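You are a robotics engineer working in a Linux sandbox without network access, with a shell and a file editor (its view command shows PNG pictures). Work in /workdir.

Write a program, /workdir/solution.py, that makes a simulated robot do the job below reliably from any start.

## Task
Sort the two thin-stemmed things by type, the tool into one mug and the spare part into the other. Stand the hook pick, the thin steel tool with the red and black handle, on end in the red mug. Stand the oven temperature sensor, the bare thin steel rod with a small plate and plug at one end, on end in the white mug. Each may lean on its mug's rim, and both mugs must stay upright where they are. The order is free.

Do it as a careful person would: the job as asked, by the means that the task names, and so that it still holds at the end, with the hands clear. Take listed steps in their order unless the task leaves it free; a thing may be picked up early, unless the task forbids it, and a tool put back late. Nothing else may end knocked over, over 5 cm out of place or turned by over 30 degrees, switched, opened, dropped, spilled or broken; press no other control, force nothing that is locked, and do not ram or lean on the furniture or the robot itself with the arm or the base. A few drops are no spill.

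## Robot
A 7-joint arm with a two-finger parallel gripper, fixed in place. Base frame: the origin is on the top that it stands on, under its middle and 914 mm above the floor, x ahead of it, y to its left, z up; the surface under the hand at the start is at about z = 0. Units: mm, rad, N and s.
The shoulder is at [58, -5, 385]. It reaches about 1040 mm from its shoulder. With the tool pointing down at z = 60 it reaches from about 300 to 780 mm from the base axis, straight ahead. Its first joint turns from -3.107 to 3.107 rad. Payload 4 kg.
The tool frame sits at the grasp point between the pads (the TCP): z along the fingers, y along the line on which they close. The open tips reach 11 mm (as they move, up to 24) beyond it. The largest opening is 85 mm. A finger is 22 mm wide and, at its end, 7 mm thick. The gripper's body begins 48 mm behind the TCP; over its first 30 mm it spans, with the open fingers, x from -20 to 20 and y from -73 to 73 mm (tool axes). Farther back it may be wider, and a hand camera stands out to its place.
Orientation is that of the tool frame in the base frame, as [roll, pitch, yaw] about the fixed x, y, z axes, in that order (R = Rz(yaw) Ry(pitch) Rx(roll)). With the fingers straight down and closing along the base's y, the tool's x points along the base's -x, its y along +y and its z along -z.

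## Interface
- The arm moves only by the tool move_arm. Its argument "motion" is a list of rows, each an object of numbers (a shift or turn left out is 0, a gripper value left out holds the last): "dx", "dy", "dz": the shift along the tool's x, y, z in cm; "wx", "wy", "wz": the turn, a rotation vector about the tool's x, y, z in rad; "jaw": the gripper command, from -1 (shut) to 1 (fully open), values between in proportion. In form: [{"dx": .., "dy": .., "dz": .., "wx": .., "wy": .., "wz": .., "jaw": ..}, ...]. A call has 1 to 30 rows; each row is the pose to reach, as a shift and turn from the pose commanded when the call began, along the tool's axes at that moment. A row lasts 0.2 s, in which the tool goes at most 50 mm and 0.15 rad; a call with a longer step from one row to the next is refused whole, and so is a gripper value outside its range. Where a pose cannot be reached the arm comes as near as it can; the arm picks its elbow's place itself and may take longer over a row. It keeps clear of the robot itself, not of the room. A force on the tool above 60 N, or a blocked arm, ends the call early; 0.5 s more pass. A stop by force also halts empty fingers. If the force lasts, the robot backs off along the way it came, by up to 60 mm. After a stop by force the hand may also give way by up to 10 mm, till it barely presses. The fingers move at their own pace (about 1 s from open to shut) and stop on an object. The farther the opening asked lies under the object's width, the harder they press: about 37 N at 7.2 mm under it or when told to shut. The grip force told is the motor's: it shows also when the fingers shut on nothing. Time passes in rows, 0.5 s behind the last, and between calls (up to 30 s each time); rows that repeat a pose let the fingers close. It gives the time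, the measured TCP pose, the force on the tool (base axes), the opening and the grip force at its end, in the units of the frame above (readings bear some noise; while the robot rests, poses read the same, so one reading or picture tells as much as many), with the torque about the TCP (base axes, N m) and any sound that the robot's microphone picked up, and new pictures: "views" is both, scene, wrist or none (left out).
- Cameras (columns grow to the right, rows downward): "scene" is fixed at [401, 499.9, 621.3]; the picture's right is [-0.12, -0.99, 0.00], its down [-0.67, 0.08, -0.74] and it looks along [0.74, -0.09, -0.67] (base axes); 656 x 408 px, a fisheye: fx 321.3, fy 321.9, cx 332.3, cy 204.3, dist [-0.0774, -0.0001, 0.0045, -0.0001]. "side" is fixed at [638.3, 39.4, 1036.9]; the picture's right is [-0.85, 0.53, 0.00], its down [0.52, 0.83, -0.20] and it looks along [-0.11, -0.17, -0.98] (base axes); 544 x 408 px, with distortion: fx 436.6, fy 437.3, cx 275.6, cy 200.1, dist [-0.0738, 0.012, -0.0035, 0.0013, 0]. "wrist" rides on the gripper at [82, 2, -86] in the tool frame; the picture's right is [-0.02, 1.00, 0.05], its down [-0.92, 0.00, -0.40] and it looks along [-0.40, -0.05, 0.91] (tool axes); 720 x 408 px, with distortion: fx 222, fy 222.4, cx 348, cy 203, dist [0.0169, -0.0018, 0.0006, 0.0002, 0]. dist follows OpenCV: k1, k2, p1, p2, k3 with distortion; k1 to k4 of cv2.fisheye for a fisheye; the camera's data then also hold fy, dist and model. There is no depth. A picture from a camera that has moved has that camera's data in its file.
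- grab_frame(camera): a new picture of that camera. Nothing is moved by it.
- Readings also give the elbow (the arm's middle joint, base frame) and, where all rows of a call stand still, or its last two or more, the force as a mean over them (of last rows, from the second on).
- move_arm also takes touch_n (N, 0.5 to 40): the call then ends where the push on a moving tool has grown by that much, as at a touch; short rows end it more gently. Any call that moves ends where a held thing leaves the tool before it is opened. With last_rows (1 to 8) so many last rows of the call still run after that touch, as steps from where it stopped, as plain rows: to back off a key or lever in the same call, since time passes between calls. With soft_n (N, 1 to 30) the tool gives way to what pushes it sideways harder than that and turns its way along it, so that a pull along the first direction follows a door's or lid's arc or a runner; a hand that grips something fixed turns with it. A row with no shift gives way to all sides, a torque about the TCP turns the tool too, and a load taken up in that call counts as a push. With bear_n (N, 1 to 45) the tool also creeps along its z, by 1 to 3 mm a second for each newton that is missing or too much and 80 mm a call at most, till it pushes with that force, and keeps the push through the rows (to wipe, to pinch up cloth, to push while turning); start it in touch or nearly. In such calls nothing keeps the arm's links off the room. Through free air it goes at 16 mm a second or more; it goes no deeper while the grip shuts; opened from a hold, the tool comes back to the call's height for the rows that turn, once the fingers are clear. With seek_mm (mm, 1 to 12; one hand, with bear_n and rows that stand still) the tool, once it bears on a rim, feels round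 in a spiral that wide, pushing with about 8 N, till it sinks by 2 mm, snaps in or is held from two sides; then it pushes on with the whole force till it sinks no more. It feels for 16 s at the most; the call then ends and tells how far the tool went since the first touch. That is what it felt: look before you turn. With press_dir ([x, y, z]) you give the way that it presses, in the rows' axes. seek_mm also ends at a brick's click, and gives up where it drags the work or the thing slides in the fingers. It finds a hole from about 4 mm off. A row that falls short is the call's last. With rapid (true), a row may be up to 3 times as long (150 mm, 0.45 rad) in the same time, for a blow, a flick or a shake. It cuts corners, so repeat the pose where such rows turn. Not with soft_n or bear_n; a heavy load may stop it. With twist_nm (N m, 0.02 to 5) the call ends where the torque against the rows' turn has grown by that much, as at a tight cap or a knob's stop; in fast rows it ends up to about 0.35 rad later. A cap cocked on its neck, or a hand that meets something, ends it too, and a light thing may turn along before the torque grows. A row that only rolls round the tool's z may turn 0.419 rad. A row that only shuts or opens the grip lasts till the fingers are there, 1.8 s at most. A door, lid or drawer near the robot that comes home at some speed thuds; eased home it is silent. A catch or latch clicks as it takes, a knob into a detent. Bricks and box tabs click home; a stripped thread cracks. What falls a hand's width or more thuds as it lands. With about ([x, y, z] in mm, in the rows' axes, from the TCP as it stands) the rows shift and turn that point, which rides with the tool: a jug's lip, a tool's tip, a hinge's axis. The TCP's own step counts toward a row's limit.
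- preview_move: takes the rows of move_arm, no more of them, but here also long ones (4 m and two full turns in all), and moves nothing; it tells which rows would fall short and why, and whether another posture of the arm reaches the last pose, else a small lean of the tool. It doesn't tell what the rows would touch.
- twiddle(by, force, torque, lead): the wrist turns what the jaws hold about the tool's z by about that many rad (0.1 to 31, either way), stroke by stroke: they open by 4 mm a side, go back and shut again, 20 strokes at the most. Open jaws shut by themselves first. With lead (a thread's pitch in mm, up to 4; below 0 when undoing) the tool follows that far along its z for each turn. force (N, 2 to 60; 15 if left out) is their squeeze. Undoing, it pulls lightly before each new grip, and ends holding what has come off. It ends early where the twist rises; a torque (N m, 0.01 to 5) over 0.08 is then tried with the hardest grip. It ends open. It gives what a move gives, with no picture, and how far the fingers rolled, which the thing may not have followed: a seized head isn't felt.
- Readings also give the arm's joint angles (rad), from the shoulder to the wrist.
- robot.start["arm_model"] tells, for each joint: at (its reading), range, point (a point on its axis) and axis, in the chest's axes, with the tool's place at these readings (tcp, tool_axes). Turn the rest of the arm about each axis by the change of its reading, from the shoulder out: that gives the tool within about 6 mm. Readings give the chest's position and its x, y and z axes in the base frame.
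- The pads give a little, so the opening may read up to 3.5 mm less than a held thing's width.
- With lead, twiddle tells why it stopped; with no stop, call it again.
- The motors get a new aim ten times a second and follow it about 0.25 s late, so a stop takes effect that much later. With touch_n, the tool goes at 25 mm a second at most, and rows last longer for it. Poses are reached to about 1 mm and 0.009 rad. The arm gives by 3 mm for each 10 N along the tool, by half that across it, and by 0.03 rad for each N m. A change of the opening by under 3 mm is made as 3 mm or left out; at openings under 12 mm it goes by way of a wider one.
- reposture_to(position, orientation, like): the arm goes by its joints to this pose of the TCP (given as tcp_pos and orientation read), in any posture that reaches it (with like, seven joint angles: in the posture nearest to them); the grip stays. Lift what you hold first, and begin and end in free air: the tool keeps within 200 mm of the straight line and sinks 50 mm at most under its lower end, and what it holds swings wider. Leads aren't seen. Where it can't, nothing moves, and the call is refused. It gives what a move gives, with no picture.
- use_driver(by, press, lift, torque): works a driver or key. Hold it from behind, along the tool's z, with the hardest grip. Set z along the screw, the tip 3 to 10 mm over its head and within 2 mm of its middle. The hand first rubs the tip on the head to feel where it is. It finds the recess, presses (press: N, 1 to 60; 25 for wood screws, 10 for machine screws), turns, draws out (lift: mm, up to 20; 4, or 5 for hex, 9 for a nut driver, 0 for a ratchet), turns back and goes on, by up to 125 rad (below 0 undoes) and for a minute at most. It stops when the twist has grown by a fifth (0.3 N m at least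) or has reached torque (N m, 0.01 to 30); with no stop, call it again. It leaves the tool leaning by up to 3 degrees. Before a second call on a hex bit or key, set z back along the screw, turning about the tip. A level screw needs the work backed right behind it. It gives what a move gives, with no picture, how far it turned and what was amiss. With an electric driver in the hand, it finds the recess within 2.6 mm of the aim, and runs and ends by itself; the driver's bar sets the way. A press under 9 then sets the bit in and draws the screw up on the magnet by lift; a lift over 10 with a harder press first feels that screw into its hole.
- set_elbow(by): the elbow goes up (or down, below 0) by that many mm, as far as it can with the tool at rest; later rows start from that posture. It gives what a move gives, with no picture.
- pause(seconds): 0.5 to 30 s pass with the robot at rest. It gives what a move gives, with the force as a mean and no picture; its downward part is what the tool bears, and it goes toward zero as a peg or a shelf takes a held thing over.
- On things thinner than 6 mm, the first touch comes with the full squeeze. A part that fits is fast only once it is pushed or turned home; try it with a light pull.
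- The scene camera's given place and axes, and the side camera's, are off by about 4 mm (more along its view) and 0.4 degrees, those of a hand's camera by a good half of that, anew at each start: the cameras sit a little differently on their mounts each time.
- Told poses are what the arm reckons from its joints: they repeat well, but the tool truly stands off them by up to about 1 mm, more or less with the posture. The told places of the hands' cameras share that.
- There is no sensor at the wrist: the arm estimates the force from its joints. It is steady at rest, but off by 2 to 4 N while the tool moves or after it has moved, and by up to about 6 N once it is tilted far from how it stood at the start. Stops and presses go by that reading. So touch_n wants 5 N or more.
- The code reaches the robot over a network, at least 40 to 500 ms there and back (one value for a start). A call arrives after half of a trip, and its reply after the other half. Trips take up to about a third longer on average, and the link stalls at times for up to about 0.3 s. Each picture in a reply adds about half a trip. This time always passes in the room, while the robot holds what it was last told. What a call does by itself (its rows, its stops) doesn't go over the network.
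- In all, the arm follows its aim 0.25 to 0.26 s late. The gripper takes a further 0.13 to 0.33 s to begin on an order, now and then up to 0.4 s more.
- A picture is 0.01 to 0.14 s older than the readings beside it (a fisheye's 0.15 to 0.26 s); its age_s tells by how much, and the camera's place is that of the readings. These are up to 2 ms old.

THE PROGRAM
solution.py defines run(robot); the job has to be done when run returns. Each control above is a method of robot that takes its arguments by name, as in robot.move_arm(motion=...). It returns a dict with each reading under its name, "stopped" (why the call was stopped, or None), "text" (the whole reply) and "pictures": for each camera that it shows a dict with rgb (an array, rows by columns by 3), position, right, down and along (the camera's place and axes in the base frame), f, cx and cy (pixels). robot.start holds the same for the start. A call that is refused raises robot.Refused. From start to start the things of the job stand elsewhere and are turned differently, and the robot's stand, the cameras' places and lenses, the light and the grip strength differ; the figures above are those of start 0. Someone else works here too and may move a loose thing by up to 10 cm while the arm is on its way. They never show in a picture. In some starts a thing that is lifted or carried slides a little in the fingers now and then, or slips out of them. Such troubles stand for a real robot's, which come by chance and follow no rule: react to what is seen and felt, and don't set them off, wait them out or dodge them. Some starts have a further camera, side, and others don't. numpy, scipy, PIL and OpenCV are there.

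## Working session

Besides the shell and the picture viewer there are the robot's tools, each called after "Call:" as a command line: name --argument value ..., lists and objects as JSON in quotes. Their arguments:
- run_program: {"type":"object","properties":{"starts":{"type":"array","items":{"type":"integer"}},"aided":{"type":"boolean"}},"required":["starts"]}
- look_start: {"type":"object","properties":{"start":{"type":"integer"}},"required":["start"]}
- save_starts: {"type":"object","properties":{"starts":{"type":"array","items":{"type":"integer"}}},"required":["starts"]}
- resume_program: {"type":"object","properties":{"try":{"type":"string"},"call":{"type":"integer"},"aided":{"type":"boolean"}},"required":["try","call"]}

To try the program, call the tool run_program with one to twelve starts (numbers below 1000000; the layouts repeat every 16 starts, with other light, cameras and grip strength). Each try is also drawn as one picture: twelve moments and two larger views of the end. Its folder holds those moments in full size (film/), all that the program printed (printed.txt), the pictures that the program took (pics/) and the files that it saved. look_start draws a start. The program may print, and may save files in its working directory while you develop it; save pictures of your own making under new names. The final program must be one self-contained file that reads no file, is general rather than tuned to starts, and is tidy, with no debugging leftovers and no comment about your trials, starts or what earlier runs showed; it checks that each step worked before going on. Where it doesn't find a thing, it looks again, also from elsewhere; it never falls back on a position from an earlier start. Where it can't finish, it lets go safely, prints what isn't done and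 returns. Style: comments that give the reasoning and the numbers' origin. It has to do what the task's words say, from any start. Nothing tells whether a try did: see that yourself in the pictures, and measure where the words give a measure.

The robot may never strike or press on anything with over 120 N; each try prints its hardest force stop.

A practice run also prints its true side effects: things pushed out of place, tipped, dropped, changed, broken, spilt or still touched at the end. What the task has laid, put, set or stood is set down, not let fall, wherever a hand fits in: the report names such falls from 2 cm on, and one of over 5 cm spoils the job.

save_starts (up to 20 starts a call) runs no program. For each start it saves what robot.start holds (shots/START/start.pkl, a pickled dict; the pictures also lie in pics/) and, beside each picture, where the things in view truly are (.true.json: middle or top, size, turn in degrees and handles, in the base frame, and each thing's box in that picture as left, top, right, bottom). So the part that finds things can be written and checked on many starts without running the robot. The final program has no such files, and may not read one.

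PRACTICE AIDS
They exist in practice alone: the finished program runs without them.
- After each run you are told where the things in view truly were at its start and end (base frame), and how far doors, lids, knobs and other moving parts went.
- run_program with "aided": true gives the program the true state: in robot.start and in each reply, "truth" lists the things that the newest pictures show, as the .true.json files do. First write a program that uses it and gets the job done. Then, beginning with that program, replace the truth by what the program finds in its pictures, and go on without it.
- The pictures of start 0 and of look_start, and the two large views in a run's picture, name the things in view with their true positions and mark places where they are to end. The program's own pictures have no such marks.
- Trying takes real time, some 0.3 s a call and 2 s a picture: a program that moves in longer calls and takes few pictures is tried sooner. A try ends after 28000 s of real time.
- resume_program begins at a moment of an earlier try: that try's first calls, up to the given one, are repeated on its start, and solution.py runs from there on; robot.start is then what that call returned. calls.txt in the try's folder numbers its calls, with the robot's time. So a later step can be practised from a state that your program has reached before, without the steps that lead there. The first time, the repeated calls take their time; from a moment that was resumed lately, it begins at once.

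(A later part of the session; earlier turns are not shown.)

Call:
run_program --starts '[320020,320021,320022,320023,320024,320025,320026,320027,320028,320029,320030,320031]'

```text
start 320020: the program ran to its end; ended at 255 s after 95 calls; force stops 0; side effects: none; picture: runs/042_start320020/film.png
truly, at the start (base frame, mm): hook pick middle [296.0, -499.0, 9.0], turned -130.0 degrees; mug middle [291.0, -214.0, 47.0], turned 150.0 degrees; oven temperature sensor middle [343.0, -635.0, 5.0], turned -140.0 degrees; mug middle [151.0, -344.0, 47.0], turned 146.0 degrees; driver chuck middle [400.0, -191.0, 197.0], turned to 0.0 degrees (shut 0.0, open 360.0); direction switch middle [449.0, -260.0, 173.0], slid to -4.0 (shut -4.0, open 4.0); driver trigger middle [435.0, -246.0, 154.0], slid to -0.0 (shut 0.0, open 7.0); impact driver middle [445.0, -262.0, 140.0], turned 123.0 degrees; battery pack middle [448.0, -266.0, 19.0], turned 123.0 degrees
truly, at the end (base frame, mm): hook pick middle [282.0, -253.0, 106.0], turned -128.0 degrees; mug middle [291.0, -214.0, 47.0], turned 150.0 degrees; oven temperature sensor middle [137.0, -352.0, 89.0], turned 0.0 degrees; mug middle [151.0, -344.0, 47.0], turned 146.0 degrees; driver chuck middle [400.0, -191.0, 197.0], turned to 0.0 degrees (shut 0.0, open 360.0); direction switch middle [449.0, -260.0, 173.0], slid to -4.0 (shut -4.0, open 4.0); driver trigger middle [435.0, -246.0, 154.0], slid to -0.0 (shut 0.0, open 7.0); impact driver middle [445.0, -262.0, 140.0], turned 123.0 degrees
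truly, parts that move: driver chuck turns from 0 (shut) to 360 (open) degrees: 0 at the start, 0 to 0 on the way, 0 at the end; direction switch slides from -4 (shut) to 4 (open) mm: -4 at the start, -4 to -4 on the way, -4 at the end; driver trigger slides from 0 (shut) to 7 (open) mm: -0 at the start, -0 to -0 on the way, -0 at the end; plate wall cupboard door turns from 0 (shut) to 105 (open) degrees: 0 at the start, 0 to 0 on the way, 0 at the end; battery pack release button turns from 0 (shut) to 14 (open) degrees: -0 at the start, -0 to -0 on the way, -0 at the end; microwave start key slides from 0 (shut) to 2 (open) mm: -0 at the start, -0 to -0 on the way, -0 at the end; microwave nine key slides from 0 (shut) to 2 (open) mm: -0 at the start, -0 to -0 on the way, -0 at the end; microwave zero key slides from 0 (shut) to 2 (open) mm: -0 at the start, -0 to -0 on the way, -0 at the end

start 320021: the program ran to its end; ended at 429 s after 165 calls; force stops 0; side effects: none; picture: runs/042_start320021/film.png
truly, at the start (base frame, mm): hook pick middle [679.0, -111.0, 6.0], turned -73.0 degrees; mug middle [507.0, 116.0, 44.0], turned -39.0 degrees; oven temperature sensor middle [834.0, -134.0, 2.0], turned -104.0 degrees; mug middle [496.0, -100.0, 44.0], turned 121.0 degrees; driver chuck middle [554.0, 147.0, 194.0], turned to -0.0 degrees (shut 0.0, open 360.0); milk frother middle [361.0, -384.0, 165.0], turned 173.0 degrees; impact driver middle [638.0, 157.0, 137.0], turned -173.0 degrees; electric corkscrew middle [268.0, -406.0, 161.0], turned -128.0 degrees; mixer head middle [76.0, -312.0, 235.0], turned to -0.0 degrees (shut 0.0, open 45.0); frother stand middle [361.0, -384.0, 74.0], turned 173.0 degrees; mixer dust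 cover middle [73.0, -284.0, 148.0], turned -174.0 degrees; mixer whisk middle [71.0, -265.0, 114.0], turned to -0.0 degrees (shut 0.0, open 360.0); steel mixing bowl middle [71.0, -265.0, 97.0], turned -174.0 degrees; frother whisk middle [361.0, -384.0, 15.0], turned to 0.0 degrees (shut 0.0, open 360.0); battery pack middle [642.0, 158.0, 16.0], turned -173.0 degrees; corkscrew cradle middle [254.0, -395.0, 67.0], turned -128.0 degrees
truly, at the end (base frame, mm): hook pick middle [463.0, 104.0, 104.0], turned -138.0 degrees; mug middle [507.0, 116.0, 44.0], turned -39.0 degrees; oven temperature sensor middle [491.0, -140.0, 86.0], turned 61.0 degrees; mug middle [496.0, -100.0, 44.0], turned 121.0 degrees; driver chuck middle [554.0, 147.0, 194.0], turned to -0.0 degrees (shut 0.0, open 360.0); direction switch middle [638.0, 161.0, 170.0], slid to -4.0 (shut -4.0, open 4.0); driver trigger middle [618.0, 155.0, 151.0], slid to -0.0 (shut 0.0, open 7.0); impact driver middle [638.0, 157.0, 137.0], turned -173.0 degrees
truly, parts that move: driver chuck turns from 0 (shut) to 360 (open) degrees: -0 at the start, -0 to -0 on the way, -0 at the end; mixer head turns from 0 (shut) to 45 (open) degrees: -0 at the start, -0 to -0 on the way, -0 at the end; mixer whisk turns from 0 (shut) to 360 (open) degrees: -0 at the start, -0 to -0 on the way, -0 at the end; frother whisk turns from 0 (shut) to 360 (open) degrees: 0 at the start, 0 to 0 on the way, 0 at the end; direction switch slides from -4 (shut) to 4 (open) mm: -4 at the start, -4 to -4 on the way, -4 at the end; driver trigger slides from 0 (shut) to 7 (open) mm: -0 at the start, -0 to -0 on the way, -0 at the end; microwave start key slides from 0 (shut) to 2 (open) mm: -0 at the start, -0 to -0 on the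 way, -0 at the end; microwave nine key slides from 0 (shut) to 2 (open) mm: -0 at the start, -0 to -0 on the way, -0 at the end
Looking again: the oven temperature sensor slipped out of the fingers.
Looking again: a move ended early: the held thing left the tool; the commanded pose is now the measured one.
Looking again: the oven temperature sensor slipped out of the fingers.
Looking again: the oven temperature sensor slipped out of the fingers.
Looking again: a move ended early: the held thing left the tool; the commanded pose is now the measured one.

start 320022: the program ran to its end; ended at 331 s after 118 calls; force stops 0; side effects: none; picture: runs/042_start320022/film.png
truly, at the start (base frame, mm): hook pick middle [607.0, -252.0, 9.0], turned -93.0 degrees; mug middle [449.0, 51.0, 46.0], turned 118.0 degrees; oven temperature sensor middle [699.0, -297.0, 4.0], turned 67.0 degrees; mug middle [390.0, -102.0, 46.0], turned 159.0 degrees; driver chuck middle [542.0, -40.0, 197.0], turned to -0.0 degrees (shut 0.0, open 360.0); driver trigger middle [593.0, -1.0, 154.0], slid to -0.0 (shut 0.0, open 7.0); impact driver middle [609.0, 11.0, 139.0], turned -143.0 degrees; battery pack middle [612.0, 13.0, 19.0], turned -143.0 degrees; range knob middle [676.0, -118.0, 13.0], turned -132.0 degrees; battery pack release button middle [657.0, 47.0, 26.0], turned to -0.0 degrees (shut 0.0, open 14.0); knob bezel middle [693.0, -21.0, 3.0], turned -134.0 degrees; range knob middle [734.0, -77.0, 13.0], turned 134.0 degrees
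truly, at the end (base frame, mm): hook pick middle [431.0, 8.0, 104.0], turned -136.0 degrees; mug middle [449.0, 51.0, 46.0], turned 118.0 degrees; oven temperature sensor middle [402.0, -136.0, 87.0], turned 76.0 degrees; mug middle [390.0, -102.0, 46.0], turned 159.0 degrees; driver chuck middle [542.0, -40.0, 197.0], turned to -0.0 degrees (shut 0.0, open 360.0); direction switch middle [607.0, 14.0, 173.0], slid to -4.0 (shut -4.0, open 4.0); driver trigger middle [593.0, -1.0, 154.0], slid to -0.0 (shut 0.0, open 7.0); impact driver middle [609.0, 11.0, 139.0], turned -143.0 degrees
truly, parts that move: driver chuck turns from 0 (shut) to 360 (open) degrees: -0 at the start, -0 to -0 on the way, -0 at the end; driver trigger slides from 0 (shut) to 7 (open) mm: -0 at the start, -0 to -0 on the way, -0 at the end; battery pack release button turns from 0 (shut) to 14 (open) degrees: -0 at the start, -0 to -0 on the way, -0 at the end; direction switch slides from -4 (shut) to 4 (open) mm: -4 at the start, -4 to -4 on the way, -4 at the end; microwave start key slides from 0 (shut) to 2 (open) mm: -0 at the start, -0 to -0 on the way, -0 at the end; microwave nine key slides from 0 (shut) to 2 (open) mm: -0 at the start, -0 to -0 on the way, -0 at the end; microwave zero key slides from 0 (shut) to 2 (open) mm: -0 at the start, -0 to -0 on the way, -0 at the end; microwave six key slides from 0 (shut) to 2 (open) mm: -0 at the start, -0 to -0 on the way, -0 at the end

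start 320023: the program ran to its end; ended at 592 s after 214 calls; force stops 0; side effects: none; picture: runs/042_start320023/film.png
truly, at the start (base frame, mm): hook pick middle [215.0, -540.0, 3.0], turned -134.0 degrees; mug middle [271.0, -251.0, 40.0], turned 127.0 degrees; oven temperature sensor middle [358.0, -678.0, -1.0], turned 112.0 degrees; mug middle [117.0, -366.0, 40.0], turned 108.0 degrees; driver chuck middle [325.0, -309.0, 191.0], turned to -0.0 degrees (shut 0.0, open 360.0); driver trigger middle [387.0, -328.0, 148.0], slid to -0.0 (shut 0.0, open 7.0); impact driver middle [405.0, -334.0, 133.0], turned 163.0 degrees; battery pack release button middle [463.0, -352.0, 20.0], turned to -0.0 degrees (shut 0.0, open 14.0); battery pack middle [410.0, -335.0, 13.0], turned 163.0 degrees; knob bezel middle [453.0, -438.0, -3.0], turned -180.0 degrees; range knob middle [410.0, -459.0, 7.0], turned 165.0 degrees; knob bezel middle [535.0, -461.0, -3.0], turned -140.0 degrees
truly, at the end (base frame, mm): hook pick middle [258.0, -239.0, 102.0], turned 129.0 degrees; mug middle [271.0, -251.0, 40.0], turned 127.0 degrees; oven temperature sensor middle [97.0, -391.0, 81.0], turned 15.0 degrees; mug middle [117.0, -366.0, 40.0], turned 108.0 degrees; direction switch middle [407.0, -330.0, 167.0], slid to -4.0 (shut -4.0, open 4.0); driver chuck middle [325.0, -309.0, 191.0], turned to -0.0 degrees (shut 0.0, open 360.0); driver trigger middle [387.0, -328.0, 148.0], slid to -0.0 (shut 0.0, open 7.0); impact driver middle [405.0, -334.0, 133.0], turned 163.0 degrees; battery pack release button middle [463.0, -352.0, 20.0], turned to -0.0 degrees (shut 0.0, open 14.0); battery pack middle [410.0, -335.0, 13.0], turned 163.0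 degrees
truly, parts that move: driver chuck turns from 0 (shut) to 360 (open) degrees: -0 at the start, -0 to -0 on the way, -0 at the end; driver trigger slides from 0 (shut) to 7 (open) mm: -0 at the start, -0 to -0 on the way, -0 at the end; battery pack release button turns from 0 (shut) to 14 (open) degrees: -0 at the start, -0 to -0 on the way, -0 at the end; microwave start key slides from 0 (shut) to 2 (open) mm: -0 at the start, -0 to -0 on the way, -0 at the end; direction switch slides from -4 (shut) to 4 (open) mm: -4 at the start, -4 to -4 on the way, -4 at the end; microwave nine key slides from 0 (shut) to 2 (open) mm: -0 at the start, -0 to -0 on the way, -0 at the end; microwave zero key slides from 0 (shut) to 2 (open) mm: -0 at the start, -0 to -0 on the way, -0 at the end; microwave six key slides from 0 (shut) to 2 (open) mm: -0 at the start, -0 to -0 on the way, -0 at the end
Starting over: the oven temperature sensor was not found.
Starting over: the oven temperature sensor was not found.

start 320024: the program ran to its end; ended at 271 s after 116 calls; force stops 0; side effects: none; picture: runs/042_start320024/film.png
truly, at the start (base frame, mm): hook pick middle [311.0, -602.0, 5.0], turned -130.0 degrees; mug middle [357.0, -297.0, 42.0], turned 123.0 degrees; oven temperature sensor middle [295.0, -735.0, 1.0], turned 60.0 degrees; mug middle [155.0, -470.0, 42.0], turned 45.0 degrees; direction switch middle [487.0, -406.0, 169.0], slid to -4.0 (shut -4.0, open 4.0); driver chuck middle [403.0, -415.0, 193.0], turned to -0.0 degrees (shut 0.0, open 360.0); driver trigger middle [468.0, -412.0, 150.0], slid to -0.0 (shut 0.0, open 7.0); impact driver middle [487.0, -410.0, 136.0], turned -177.0 degrees
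truly, at the end (base frame, mm): hook pick middle [333.0, -325.0, 103.0], turned -164.0 degrees; mug middle [357.0, -297.0, 42.0], turned 123.0 degrees; oven temperature sensor middle [115.0, -486.0, 84.0], turned 0.0 degrees; mug middle [155.0, -470.0, 42.0], turned 45.0 degrees; direction switch middle [487.0, -406.0, 169.0], slid to -4.0 (shut -4.0, open 4.0); driver chuck middle [403.0, -415.0, 193.0], turned to -0.0 degrees (shut 0.0, open 360.0); driver trigger middle [468.0, -412.0, 150.0], slid to -0.0 (shut 0.0, open 7.0); impact driver middle [487.0, -410.0, 136.0], turned -177.0 degrees; battery pack release button middle [547.0, -407.0, 22.0], turned to -0.0 degrees (shut 0.0, open 14.0); battery pack middle [492.0, -410.0, 15.0], turned -177.0 degrees
truly, parts that move: direction switch slides from -4 (shut) to 4 (open) mm: -4 at the start, -4 to -4 on the way, -4 at the end; driver chuck turns from 0 (shut) to 360 (open) degrees: -0 at the start, -0 to -0 on the way, -0 at the end; driver trigger slides from 0 (shut) to 7 (open) mm: -0 at the start, -0 to -0 on the way, -0 at the end; battery pack release button turns from 0 (shut) to 14 (open) degrees: -0 at the start, -0 to -0 on the way, -0 at the end; microwave start key slides from 0 (shut) to 2 (open) mm: -0 at the start, -0 to -0 on the way, -0 at the end; microwave zero key slides from 0 (shut) to 2 (open) mm: -0 at the start, -0 to -0 on the way, -0 at the end; microwave three key slides from 0 (shut) to 2 (open) mm: -0 at the start, -0 to -0 on the way, -0 at the end; microwave half-minute key slides from 0 (shut) to 2 (open) mm: -0 at the start, -0 to -0 on the way, -0 at the end

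start 320025: the program ran to its end; ended at 364 s after 136 calls; force stops 0; side effects: none; picture: runs/042_start320025/film.png
truly, at the start (base frame, mm): hook pick middle [648.0, -253.0, 6.0], turned -79.0 degrees; mug middle [507.0, -25.0, 43.0], turned -64.0 degrees; oven temperature sensor middle [745.0, -285.0, 2.0], turned 101.0 degrees; mug middle [443.0, -254.0, 43.0], turned -166.0 degrees; driver chuck middle [543.0, 33.0, 194.0], turned to -0.0 degrees (shut 0.0, open 360.0); driver trigger middle [605.0, 16.0, 151.0], slid to -0.0 (shut 0.0, open 7.0); impact driver middle [624.0, 11.0, 136.0], turned 165.0 degrees; battery pack middle [629.0, 10.0, 16.0], turned 165.0 degrees; range knob middle [735.0, -60.0, 11.0], turned -150.0 degrees; range knob middle [764.0, -115.0, 11.0], turned 145.0 degrees; knob bezel middle [739.0, 27.0, 0.0], turned -168.0 degrees
truly, at the end (base frame, mm): hook pick middle [489.0, -44.0, 104.0], turned -106.0 degrees; mug middle [507.0, -25.0, 43.0], turned -64.0 degrees; oven temperature sensor middle [470.0, -276.0, 85.0], turned 105.0 degrees; mug middle [443.0, -254.0, 43.0], turned -166.0 degrees; driver chuck middle [543.0, 33.0, 194.0], turned to -0.0 degrees (shut 0.0, open 360.0); direction switch middle [626.0, 15.0, 170.0], slid to -4.0 (shut -4.0, open 4.0); driver trigger middle [605.0, 16.0, 151.0], slid to -0.0 (shut 0.0, open 7.0); impact driver middle [624.0, 11.0, 136.0], turned 165.0 degrees
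truly, parts that move: driver chuck turns from 0 (shut) to 360 (open) degrees: -0 at the start, -0 to -0 on the way, -0 at the end; driver trigger slides from 0 (shut) to 7 (open) mm: -0 at the start, -0 to -0 on the way, -0 at the end; direction switch slides from -4 (shut) to 4 (open) mm: -4 at the start, -4 to -4 on the way, -4 at the end; pliers handle turns from 0 (shut) to 32 (open) degrees: -0 at the start, -0 to -0 on the way, -0 at the end; battery pack release button turns from 0 (shut) to 14 (open) degrees: -0 at the start, -0 to -0 on the way, -0 at the end; pan drawer slides from 0 (shut) to 400 (open) mm: 0 at the start, 0 to 0 on the way, 0 at the end; frother whisk turns from 0 (shut) to 360 (open) degrees: 0 at the start, 0 to 0 on the way, 0 at the end; mixer whisk turns from 0 (shut) to 360 (open) degrees: -0 at the start, -0 to -0 on the way, -0 at the end
Looking again: the oven temperature sensor is not where it was.

start 320026: the program ran to its end; ended at 326 s after 126 calls; force stops 0; side effects: none; picture: runs/042_start320026/film.png
truly, at the start (base frame, mm): hook pick middle [675.0, -128.0, 9.0], turned -66.0 degrees; mug middle [474.0, 96.0, 46.0], turned -177.0 degrees; oven temperature sensor middle [833.0, -194.0, 5.0], turned 101.0 degrees; mug middle [453.0, -46.0, 46.0], turned 55.0 degrees; driver chuck middle [588.0, 92.0, 197.0], turned to -0.0 degrees (shut 0.0, open 360.0); driver trigger middle [636.0, 136.0, 154.0], slid to -0.0 (shut 0.0, open 7.0); impact driver middle [650.0, 149.0, 140.0], turned -138.0 degrees; battery pack middle [654.0, 152.0, 19.0], turned -138.0 degrees; battery pack release button middle [695.0, 189.0, 26.0], turned to -0.0 degrees (shut 0.0, open 14.0)
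truly, at the end (base frame, mm): hook pick middle [490.0, 62.0, 109.0], turned -88.0 degrees; mug middle [474.0, 96.0, 46.0], turned -177.0 degrees; oven temperature sensor middle [453.0, -87.0, 88.0], turned 105.0 degrees; mug middle [453.0, -46.0, 46.0], turned 55.0 degrees; direction switch middle [648.0, 152.0, 173.0], slid to -4.0 (shut -4.0, open 4.0); driver chuck middle [588.0, 92.0, 197.0], turned to -0.0 degrees (shut 0.0, open 360.0); driver trigger middle [636.0, 136.0, 154.0], slid to -0.0 (shut 0.0, open 7.0); impact driver middle [650.0, 149.0, 140.0], turned -138.0 degrees; battery pack release button middle [695.0, 189.0, 26.0], turned to -0.0 degrees (shut 0.0, open 14.0); battery pack middle [654.0, 152.0, 19.0], turned -138.0 degrees
truly, parts that move: driver chuck turns from 0 (shut) to 360 (open) degrees: -0 at the start, -0 to -0 on the way, -0 at the end; driver trigger slides from 0 (shut) to 7 (open) mm: -0 at the start, -0 to -0 on the way, -0 at the end; battery pack release button turns from 0 (shut) to 14 (open) degrees: -0 at the start, -0 to -0 on the way, -0 at the end; direction switch slides from -4 (shut) to 4 (open) mm: -4 at the start, -4 to -4 on the way, -4 at the end; microwave start key slides from 0 (shut) to 2 (open) mm: -0 at the start, -0 to -0 on the way, -0 at the end; microwave nine key slides from 0 (shut) to 2 (open) mm: -0 at the start, -0 to -0 on the way, -0 at the end; microwave six key slides from 0 (shut) to 2 (open) mm: -0 at the start, -0 to -0 on the way, -0 at the end; microwave zero key slides from 0 (shut) to 2 (open) mm: -0 at the start, -0 to -0 on the way, -0 at the end

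start 320027: the program ran to its end; ended at 282 s after 121 calls; force stops 0; side effects: none; picture: runs/042_start320027/film.png
truly, at the start (base frame, mm): hook pick middle [656.0, -128.0, 4.0], turned -57.0 degrees; mug middle [475.0, 64.0, 41.0], turned -70.0 degrees; oven temperature sensor middle [807.0, -199.0, 0.0], turned 79.0 degrees; mug middle [448.0, -105.0, 41.0], turned -174.0 degrees; driver chuck middle [589.0, 80.0, 192.0], turned to -0.0 degrees (shut 0.0, open 360.0); direction switch middle [650.0, 139.0, 168.0], slid to -4.0 (shut -4.0, open 4.0); driver trigger middle [637.0, 123.0, 149.0], slid to -0.0 (shut 0.0, open 7.0); impact driver middle [652.0, 136.0, 134.0], turned -138.0 degrees; battery pack middle [655.0, 139.0, 14.0], turned -138.0 degrees; range knob middle [684.0, 43.0, 9.0], turned -131.0 degrees; knob bezel middle [722.0, 105.0, -2.0], turned -137.0 degrees
truly, at the end (base frame, mm): hook pick middle [450.0, 48.0, 101.0], turned -119.0 degrees; mug middle [475.0, 64.0, 41.0], turned -70.0 degrees; oven temperature sensor middle [481.0, -128.0, 84.0], turned 120.0 degrees; mug middle [448.0, -105.0, 41.0], turned -174.0 degrees; driver chuck middle [589.0, 80.0, 192.0], turned to -0.0 degrees (shut 0.0, open 360.0); direction switch middle [650.0, 139.0, 168.0], slid to -4.0 (shut -4.0, open 4.0); driver trigger middle [637.0, 123.0, 149.0], slid to -0.0 (shut 0.0, open 7.0); impact driver middle [652.0, 136.0, 134.0], turned -138.0 degrees
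truly, parts that move: driver chuck turns from 0 (shut) to 360 (open) degrees: -0 at the start, -0 to -0 on the way, -0 at the end; direction switch slides from -4 (shut) to 4 (open) mm: -4 at the start, -4 to -4 on the way, -4 at the end; driver trigger slides from 0 (shut) to 7 (open) mm: -0 at the start, -0 to -0 on the way, -0 at the end; battery pack release button turns from 0 (shut) to 14 (open) degrees: -0 at the start, -0 to -0 on the way, -0 at the end; microwave start key slides from 0 (shut) to 2 (open) mm: -0 at the start, -0 to -0 on the way, -0 at the end; microwave nine key slides from 0 (shut) to 2 (open) mm: -0 at the start, -0 to -0 on the way, -0 at the end; microwave zero key slides from 0 (shut) to 2 (open) mm: -0 at the start, -0 to -0 on the way, -0 at the end; microwave six key slides from 0 (shut) to 2 (open) mm: -0 at the start, -0 to -0 on the way, -0 at the end

start 320028: the program ran to its end; ended at 365 s after 130 calls; force stops 0; side effects: none; picture: runs/042_start320028/film.png
truly, at the start (base frame, mm): hook pick middle [701.0, -162.0, 9.0], turned -51.0 degrees; mug middle [494.0, 21.0, 47.0], turned 49.0 degrees; oven temperature sensor middle [863.0, -238.0, 5.0], turned 106.0 degrees; mug middle [472.0, -128.0, 47.0], turned -177.0 degrees; driver chuck middle [602.0, 29.0, 197.0], turned to -0.0 degrees (shut 0.0, open 360.0); direction switch middle [656.0, 94.0, 173.0], slid to -4.0 (shut -4.0, open 4.0); driver trigger middle [646.0, 76.0, 154.0], slid to -0.0 (shut 0.0, open 7.0); impact driver middle [659.0, 91.0, 140.0], turned -133.0 degrees; battery pack middle [662.0, 94.0, 19.0], turned -133.0 degrees; knob bezel middle [758.0, 81.0, 3.0], turned -127.0 degrees; range knob middle [749.0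, 33.0, 14.0], turned -142.0 degrees
truly, at the end (base frame, mm): hook pick middle [478.0, -26.0, 111.0], turned -99.0 degrees; mug middle [494.0, 21.0, 47.0], turned 49.0 degrees; oven temperature sensor middle [506.0, -152.0, 89.0], turned 120.0 degrees; mug middle [472.0, -128.0, 47.0], turned -177.0 degrees; driver chuck middle [602.0, 29.0, 197.0], turned to -0.0 degrees (shut 0.0, open 360.0); direction switch middle [656.0, 94.0, 173.0], slid to -4.0 (shut -4.0, open 4.0); driver trigger middle [646.0, 76.0, 154.0], slid to -0.0 (shut 0.0, open 7.0); impact driver middle [659.0, 91.0, 140.0], turned -133.0 degrees
truly, parts that move: driver chuck turns from 0 (shut) to 360 (open) degrees: -0 at the start, -0 to -0 on the way, -0 at the end; direction switch slides from -4 (shut) to 4 (open) mm: -4 at the start, -4 to -4 on the way, -4 at the end; driver trigger slides from 0 (shut) to 7 (open) mm: -0 at the start, -0 to -0 on the way, -0 at the end; battery pack release button turns from 0 (shut) to 14 (open) degrees: -0 at the start, -0 to -0 on the way, -0 at the end; microwave start key slides from 0 (shut) to 2 (open) mm: -0 at the start, -0 to -0 on the way, -0 at the end; microwave nine key slides from 0 (shut) to 2 (open) mm: -0 at the start, -0 to -0 on the way, -0 at the end; microwave zero key slides from 0 (shut) to 2 (open) mm: -0 at the start, -0 to -0 on the way, -0 at the end; microwave eight key slides from 0 (shut) to 2 (open) mm: -0 at the start, -0 to -0 on the way, -0 at the end
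Looking again: the oven temperature sensor slipped out of the fingers.
Looking again: the oven temperature sensor slipped out of the fingers.
Looking again: a move ended early: the held thing left the tool; the commanded pose is now the measured one.

start 320029: the program ran to its end; ended at 309 s after 114 calls; force stops 0; side effects: none; picture: runs/042_start320029/film.png
truly, at the start (base frame, mm): hook pick middle [642.0, -175.0, 0.0], turned -63.0 degrees; mug middle [446.0, -10.0, 38.0], turned -121.0 degrees; oven temperature sensor middle [846.0, -213.0, -4.0], turned 83.0 degrees; mug middle [432.0, -143.0, 38.0], turned -177.0 degrees; driver chuck middle [580.0, 37.0, 188.0], turned to -0.0 degrees (shut 0.0, open 360.0); driver trigger middle [630.0, 78.0, 145.0], slid to -0.0 (shut 0.0, open 7.0); direction switch middle [643.0, 94.0, 164.0], slid to -4.0 (shut -4.0, open 4.0); impact driver middle [645.0, 90.0, 131.0], turned -141.0 degrees; milk frother middle [309.0, -445.0, 159.0], turned 159.0 degrees; range knob middle [676.0, -10.0, 4.0], turned -118.0 degrees; battery pack middle [648.0, 93.0, 10.0], turned -141.0 degrees; electric corkscrew middle [217.0, -415.0, 155.0], turned -147.0 degrees
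truly, at the end (base frame, mm): hook pick middle [452.0, -32.0, 98.0], turned -100.0 degrees; mug middle [446.0, -10.0, 38.0], turned -122.0 degrees; oven temperature sensor middle [452.0, -169.0, 79.0], turned 90.0 degrees; mug middle [432.0, -143.0, 38.0], turned -177.0 degrees; direction switch middle [643.0, 94.0, 164.0], slid to -4.0 (shut -4.0, open 4.0); driver chuck middle [580.0, 37.0, 188.0], turned to -0.0 degrees (shut 0.0, open 360.0); driver trigger middle [630.0, 78.0, 145.0], slid to -0.0 (shut 0.0, open 7.0); impact driver middle [645.0, 90.0, 131.0], turned -141.0 degrees; battery pack middle [648.0, 93.0, 10.0], turned -141.0 degrees
truly, parts that move: driver chuck turns from 0 (shut) to 360 (open) degrees: -0 at the start, -0 to -0 on the way, -0 at the end; driver trigger slides from 0 (shut) to 7 (open) mm: -0 at the start, -0 to -0 on the way, -0 at the end; direction switch slides from -4 (shut) to 4 (open) mm: -4 at the start, -4 to -4 on the way, -4 at the end; battery pack release button turns from 0 (shut) to 14 (open) degrees: -0 at the start, -0 to -0 on the way, -0 at the end; microwave start key slides from 0 (shut) to 2 (open) mm: -0 at the start, -0 to -0 on the way, -0 at the end; microwave nine key slides from 0 (shut) to 2 (open) mm: -0 at the start, -0 to -0 on the way, -0 at the end; microwave six key slides from 0 (shut) to 2 (open) mm: -0 at the start, -0 to -0 on the way, -0 at the end; microwave zero key slides from 0 (shut) to 2 (open) mm: -0 at the start, -0 to -0 on the way, -0 at the end

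start 320030: the program ran to its end; ended at 318 s after 134 calls; force stops 0; side effects: none; picture: runs/042_start320030/film.png
truly, at the start (base frame, mm): hook pick middle [319.0, -487.0, 7.0], turned -124.0 degrees; mug middle [327.0, -205.0, 44.0], turned -53.0 degrees; oven temperature sensor middle [380.0, -635.0, 3.0], turned 158.0 degrees; mug middle [146.0, -338.0, 44.0], turned 60.0 degrees; driver chuck middle [381.0, -257.0, 195.0], turned to -0.0 degrees (shut 0.0, open 360.0); driver trigger middle [444.0, -271.0, 152.0], slid to -0.0 (shut 0.0, open 7.0); impact driver middle [463.0, -275.0, 138.0], turned 168.0 degrees; battery pack middle [468.0, -276.0, 17.0], turned 168.0 degrees; range knob middle [474.0, -392.0, 11.0], turned 177.0 degrees; knob bezel middle [524.0, -350.0, 1.0], turned -169.0 degrees; range knob middle [520.0, -476.0, 11.0], turned 133.0 degrees; pliers middle [581.0, -424.0, 4.0], turned 101.0 degrees; pliers handle middle [605.0, -432.0, 4.0], turned to 0.0 degrees (shut 0.0, open 32.0); knob bezel middle [627.0, -396.0, 1.0], turned -152.0 degrees
truly, at the end (base frame, mm): hook pick middle [280.0, -178.0, 103.0], turned 168.0 degrees; mug middle [327.0, -205.0, 44.0], turned -53.0 degrees; oven temperature sensor middle [109.0, -358.0, 86.0], turned 15.0 degrees; mug middle [146.0, -338.0, 44.0], turned 60.0 degrees; driver chuck middle [381.0, -257.0, 195.0], turned to -0.0 degrees (shut 0.0, open 360.0); direction switch middle [465.0, -271.0, 171.0], slid to -4.0 (shut -4.0, open 4.0); driver trigger middle [444.0, -271.0, 152.0], slid to -0.0 (shut 0.0, open 7.0); impact driver middle [463.0, -275.0, 138.0], turned 168.0 degrees; battery pack release button middle [523.0, -288.0, 24.0],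 turned to -0.0 degrees (shut 0.0, open 14.0); battery pack middle [468.0, -276.0, 17.0], turned 168.0 degrees
truly, parts that move: driver chuck turns from 0 (shut) to 360 (open) degrees: -0 at the start, -0 to -0 on the way, -0 at the end; driver trigger slides from 0 (shut) to 7 (open) mm: -0 at the start, -0 to -0 on the way, -0 at the end; pliers handle turns from 0 (shut) to 32 (open) degrees: 0 at the start, 0 to 0 on the way, 0 at the end; direction switch slides from -4 (shut) to 4 (open) mm: -4 at the start, -4 to -4 on the way, -4 at the end; battery pack release button turns from 0 (shut) to 14 (open) degrees: -0 at the start, -0 to -0 on the way, -0 at the end; pan drawer slides from 0 (shut) to 400 (open) mm: 0 at the start, 0 to 0 on the way, 0 at the end; outlet test button slides from 0 (shut) to 2 (open) mm: -0 at the start, -0 to -0 on the way, -0 at the end; outlet reset button slides from 0 (shut) to 2 (open) mm: 0 at the start, 0 to 0 on the way, 0 at the end
Looking again: the hook pick slipped out of the fingers.

start 320031: the program ran to its end; ended at 350 s after 138 calls; force stops 0; side effects: none; picture: runs/042_start320031/film.png
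truly, at the start (base frame, mm): hook pick middle [559.0, -212.0, 7.0], turned -86.0 degrees; mug middle [379.0, -43.0, 45.0], turned -119.0 degrees; oven temperature sensor middle [740.0, -220.0, 3.0], turned -106.0 degrees; mug middle [354.0, -166.0, 45.0], turned 180.0 degrees; driver chuck middle [464.0, 29.0, 195.0], turned to -0.0 degrees (shut 0.0, open 360.0); direction switch middle [547.0, 45.0, 171.0], slid to -4.0 (shut -4.0, open 4.0); impact driver middle [547.0, 41.0, 138.0], turned -172.0 degrees; battery pack middle [551.0, 42.0, 17.0], turned -172.0 degrees; knob bezel middle [653.0, 25.0, 1.0], turned -130.0 degrees; range knob middle [622.0, -76.0, 12.0], turned -149.0 degrees; range knob middle [700.0, -27.0, 12.0], turned 138.0 degrees; knob bezel middle [758.0, 53.0, 1.0], turned -94.0 degrees; pliers middle [757.0, -3.0, 4.0], turned 144.0 degrees
truly, at the end (base frame, mm): hook pick middle [351.0, -34.0, 105.0], turned -163.0 degrees; mug middle [379.0, -43.0, 45.0], turned -119.0 degrees; oven temperature sensor middle [348.0, -182.0, 87.0], turned 30.0 degrees; mug middle [354.0, -166.0, 45.0], turned 180.0 degrees; driver chuck middle [464.0, 29.0, 195.0], turned to -0.0 degrees (shut 0.0, open 360.0); direction switch middle [547.0, 45.0, 171.0], slid to -4.0 (shut -4.0, open 4.0); driver trigger middle [528.0, 39.0, 152.0], slid to -0.0 (shut 0.0, open 7.0); impact driver middle [547.0, 41.0, 138.0], turned -172.0 degrees; battery pack middle [551.0, 42.0, 17.0], turned -172.0 degrees
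truly, parts that move: driver chuck turns from 0 (shut) to 360 (open) degrees: -0 at the start, -0 to -0 on the way, -0 at the end; direction switch slides from -4 (shut) to 4 (open) mm: -4 at the start, -4 to -4 on the way, -4 at the end; driver trigger slides from 0 (shut) to 7 (open) mm: -0 at the start, -0 to -0 on the way, -0 at the end; battery pack release button turns from 0 (shut) to 14 (open) degrees: -0 at the start, -0 to -0 on the way, -0 at the end; pliers handle turns from 0 (shut) to 32 (open) degrees: -0 at the start, -0 to -0 on the way, -0 at the end; frother whisk turns from 0 (shut) to 360 (open) degrees: 0 at the start, 0 to 0 on the way, 0 at the end; mixer head turns from 0 (shut) to 45 (open) degrees: -0 at the start, -0 to -0 on the way, -0 at the end; corkscrew button slides from 0 (shut) to 2 (open) mm: -0 at the start, -0 to -0 on the way, -0 at the end
Looking again: the oven temperature sensor slipped out of the fingers.
Looking again: the oven temperature sensor slipped out of the fingers.
Looking again: the hook pick slipped out of the fingers.
```

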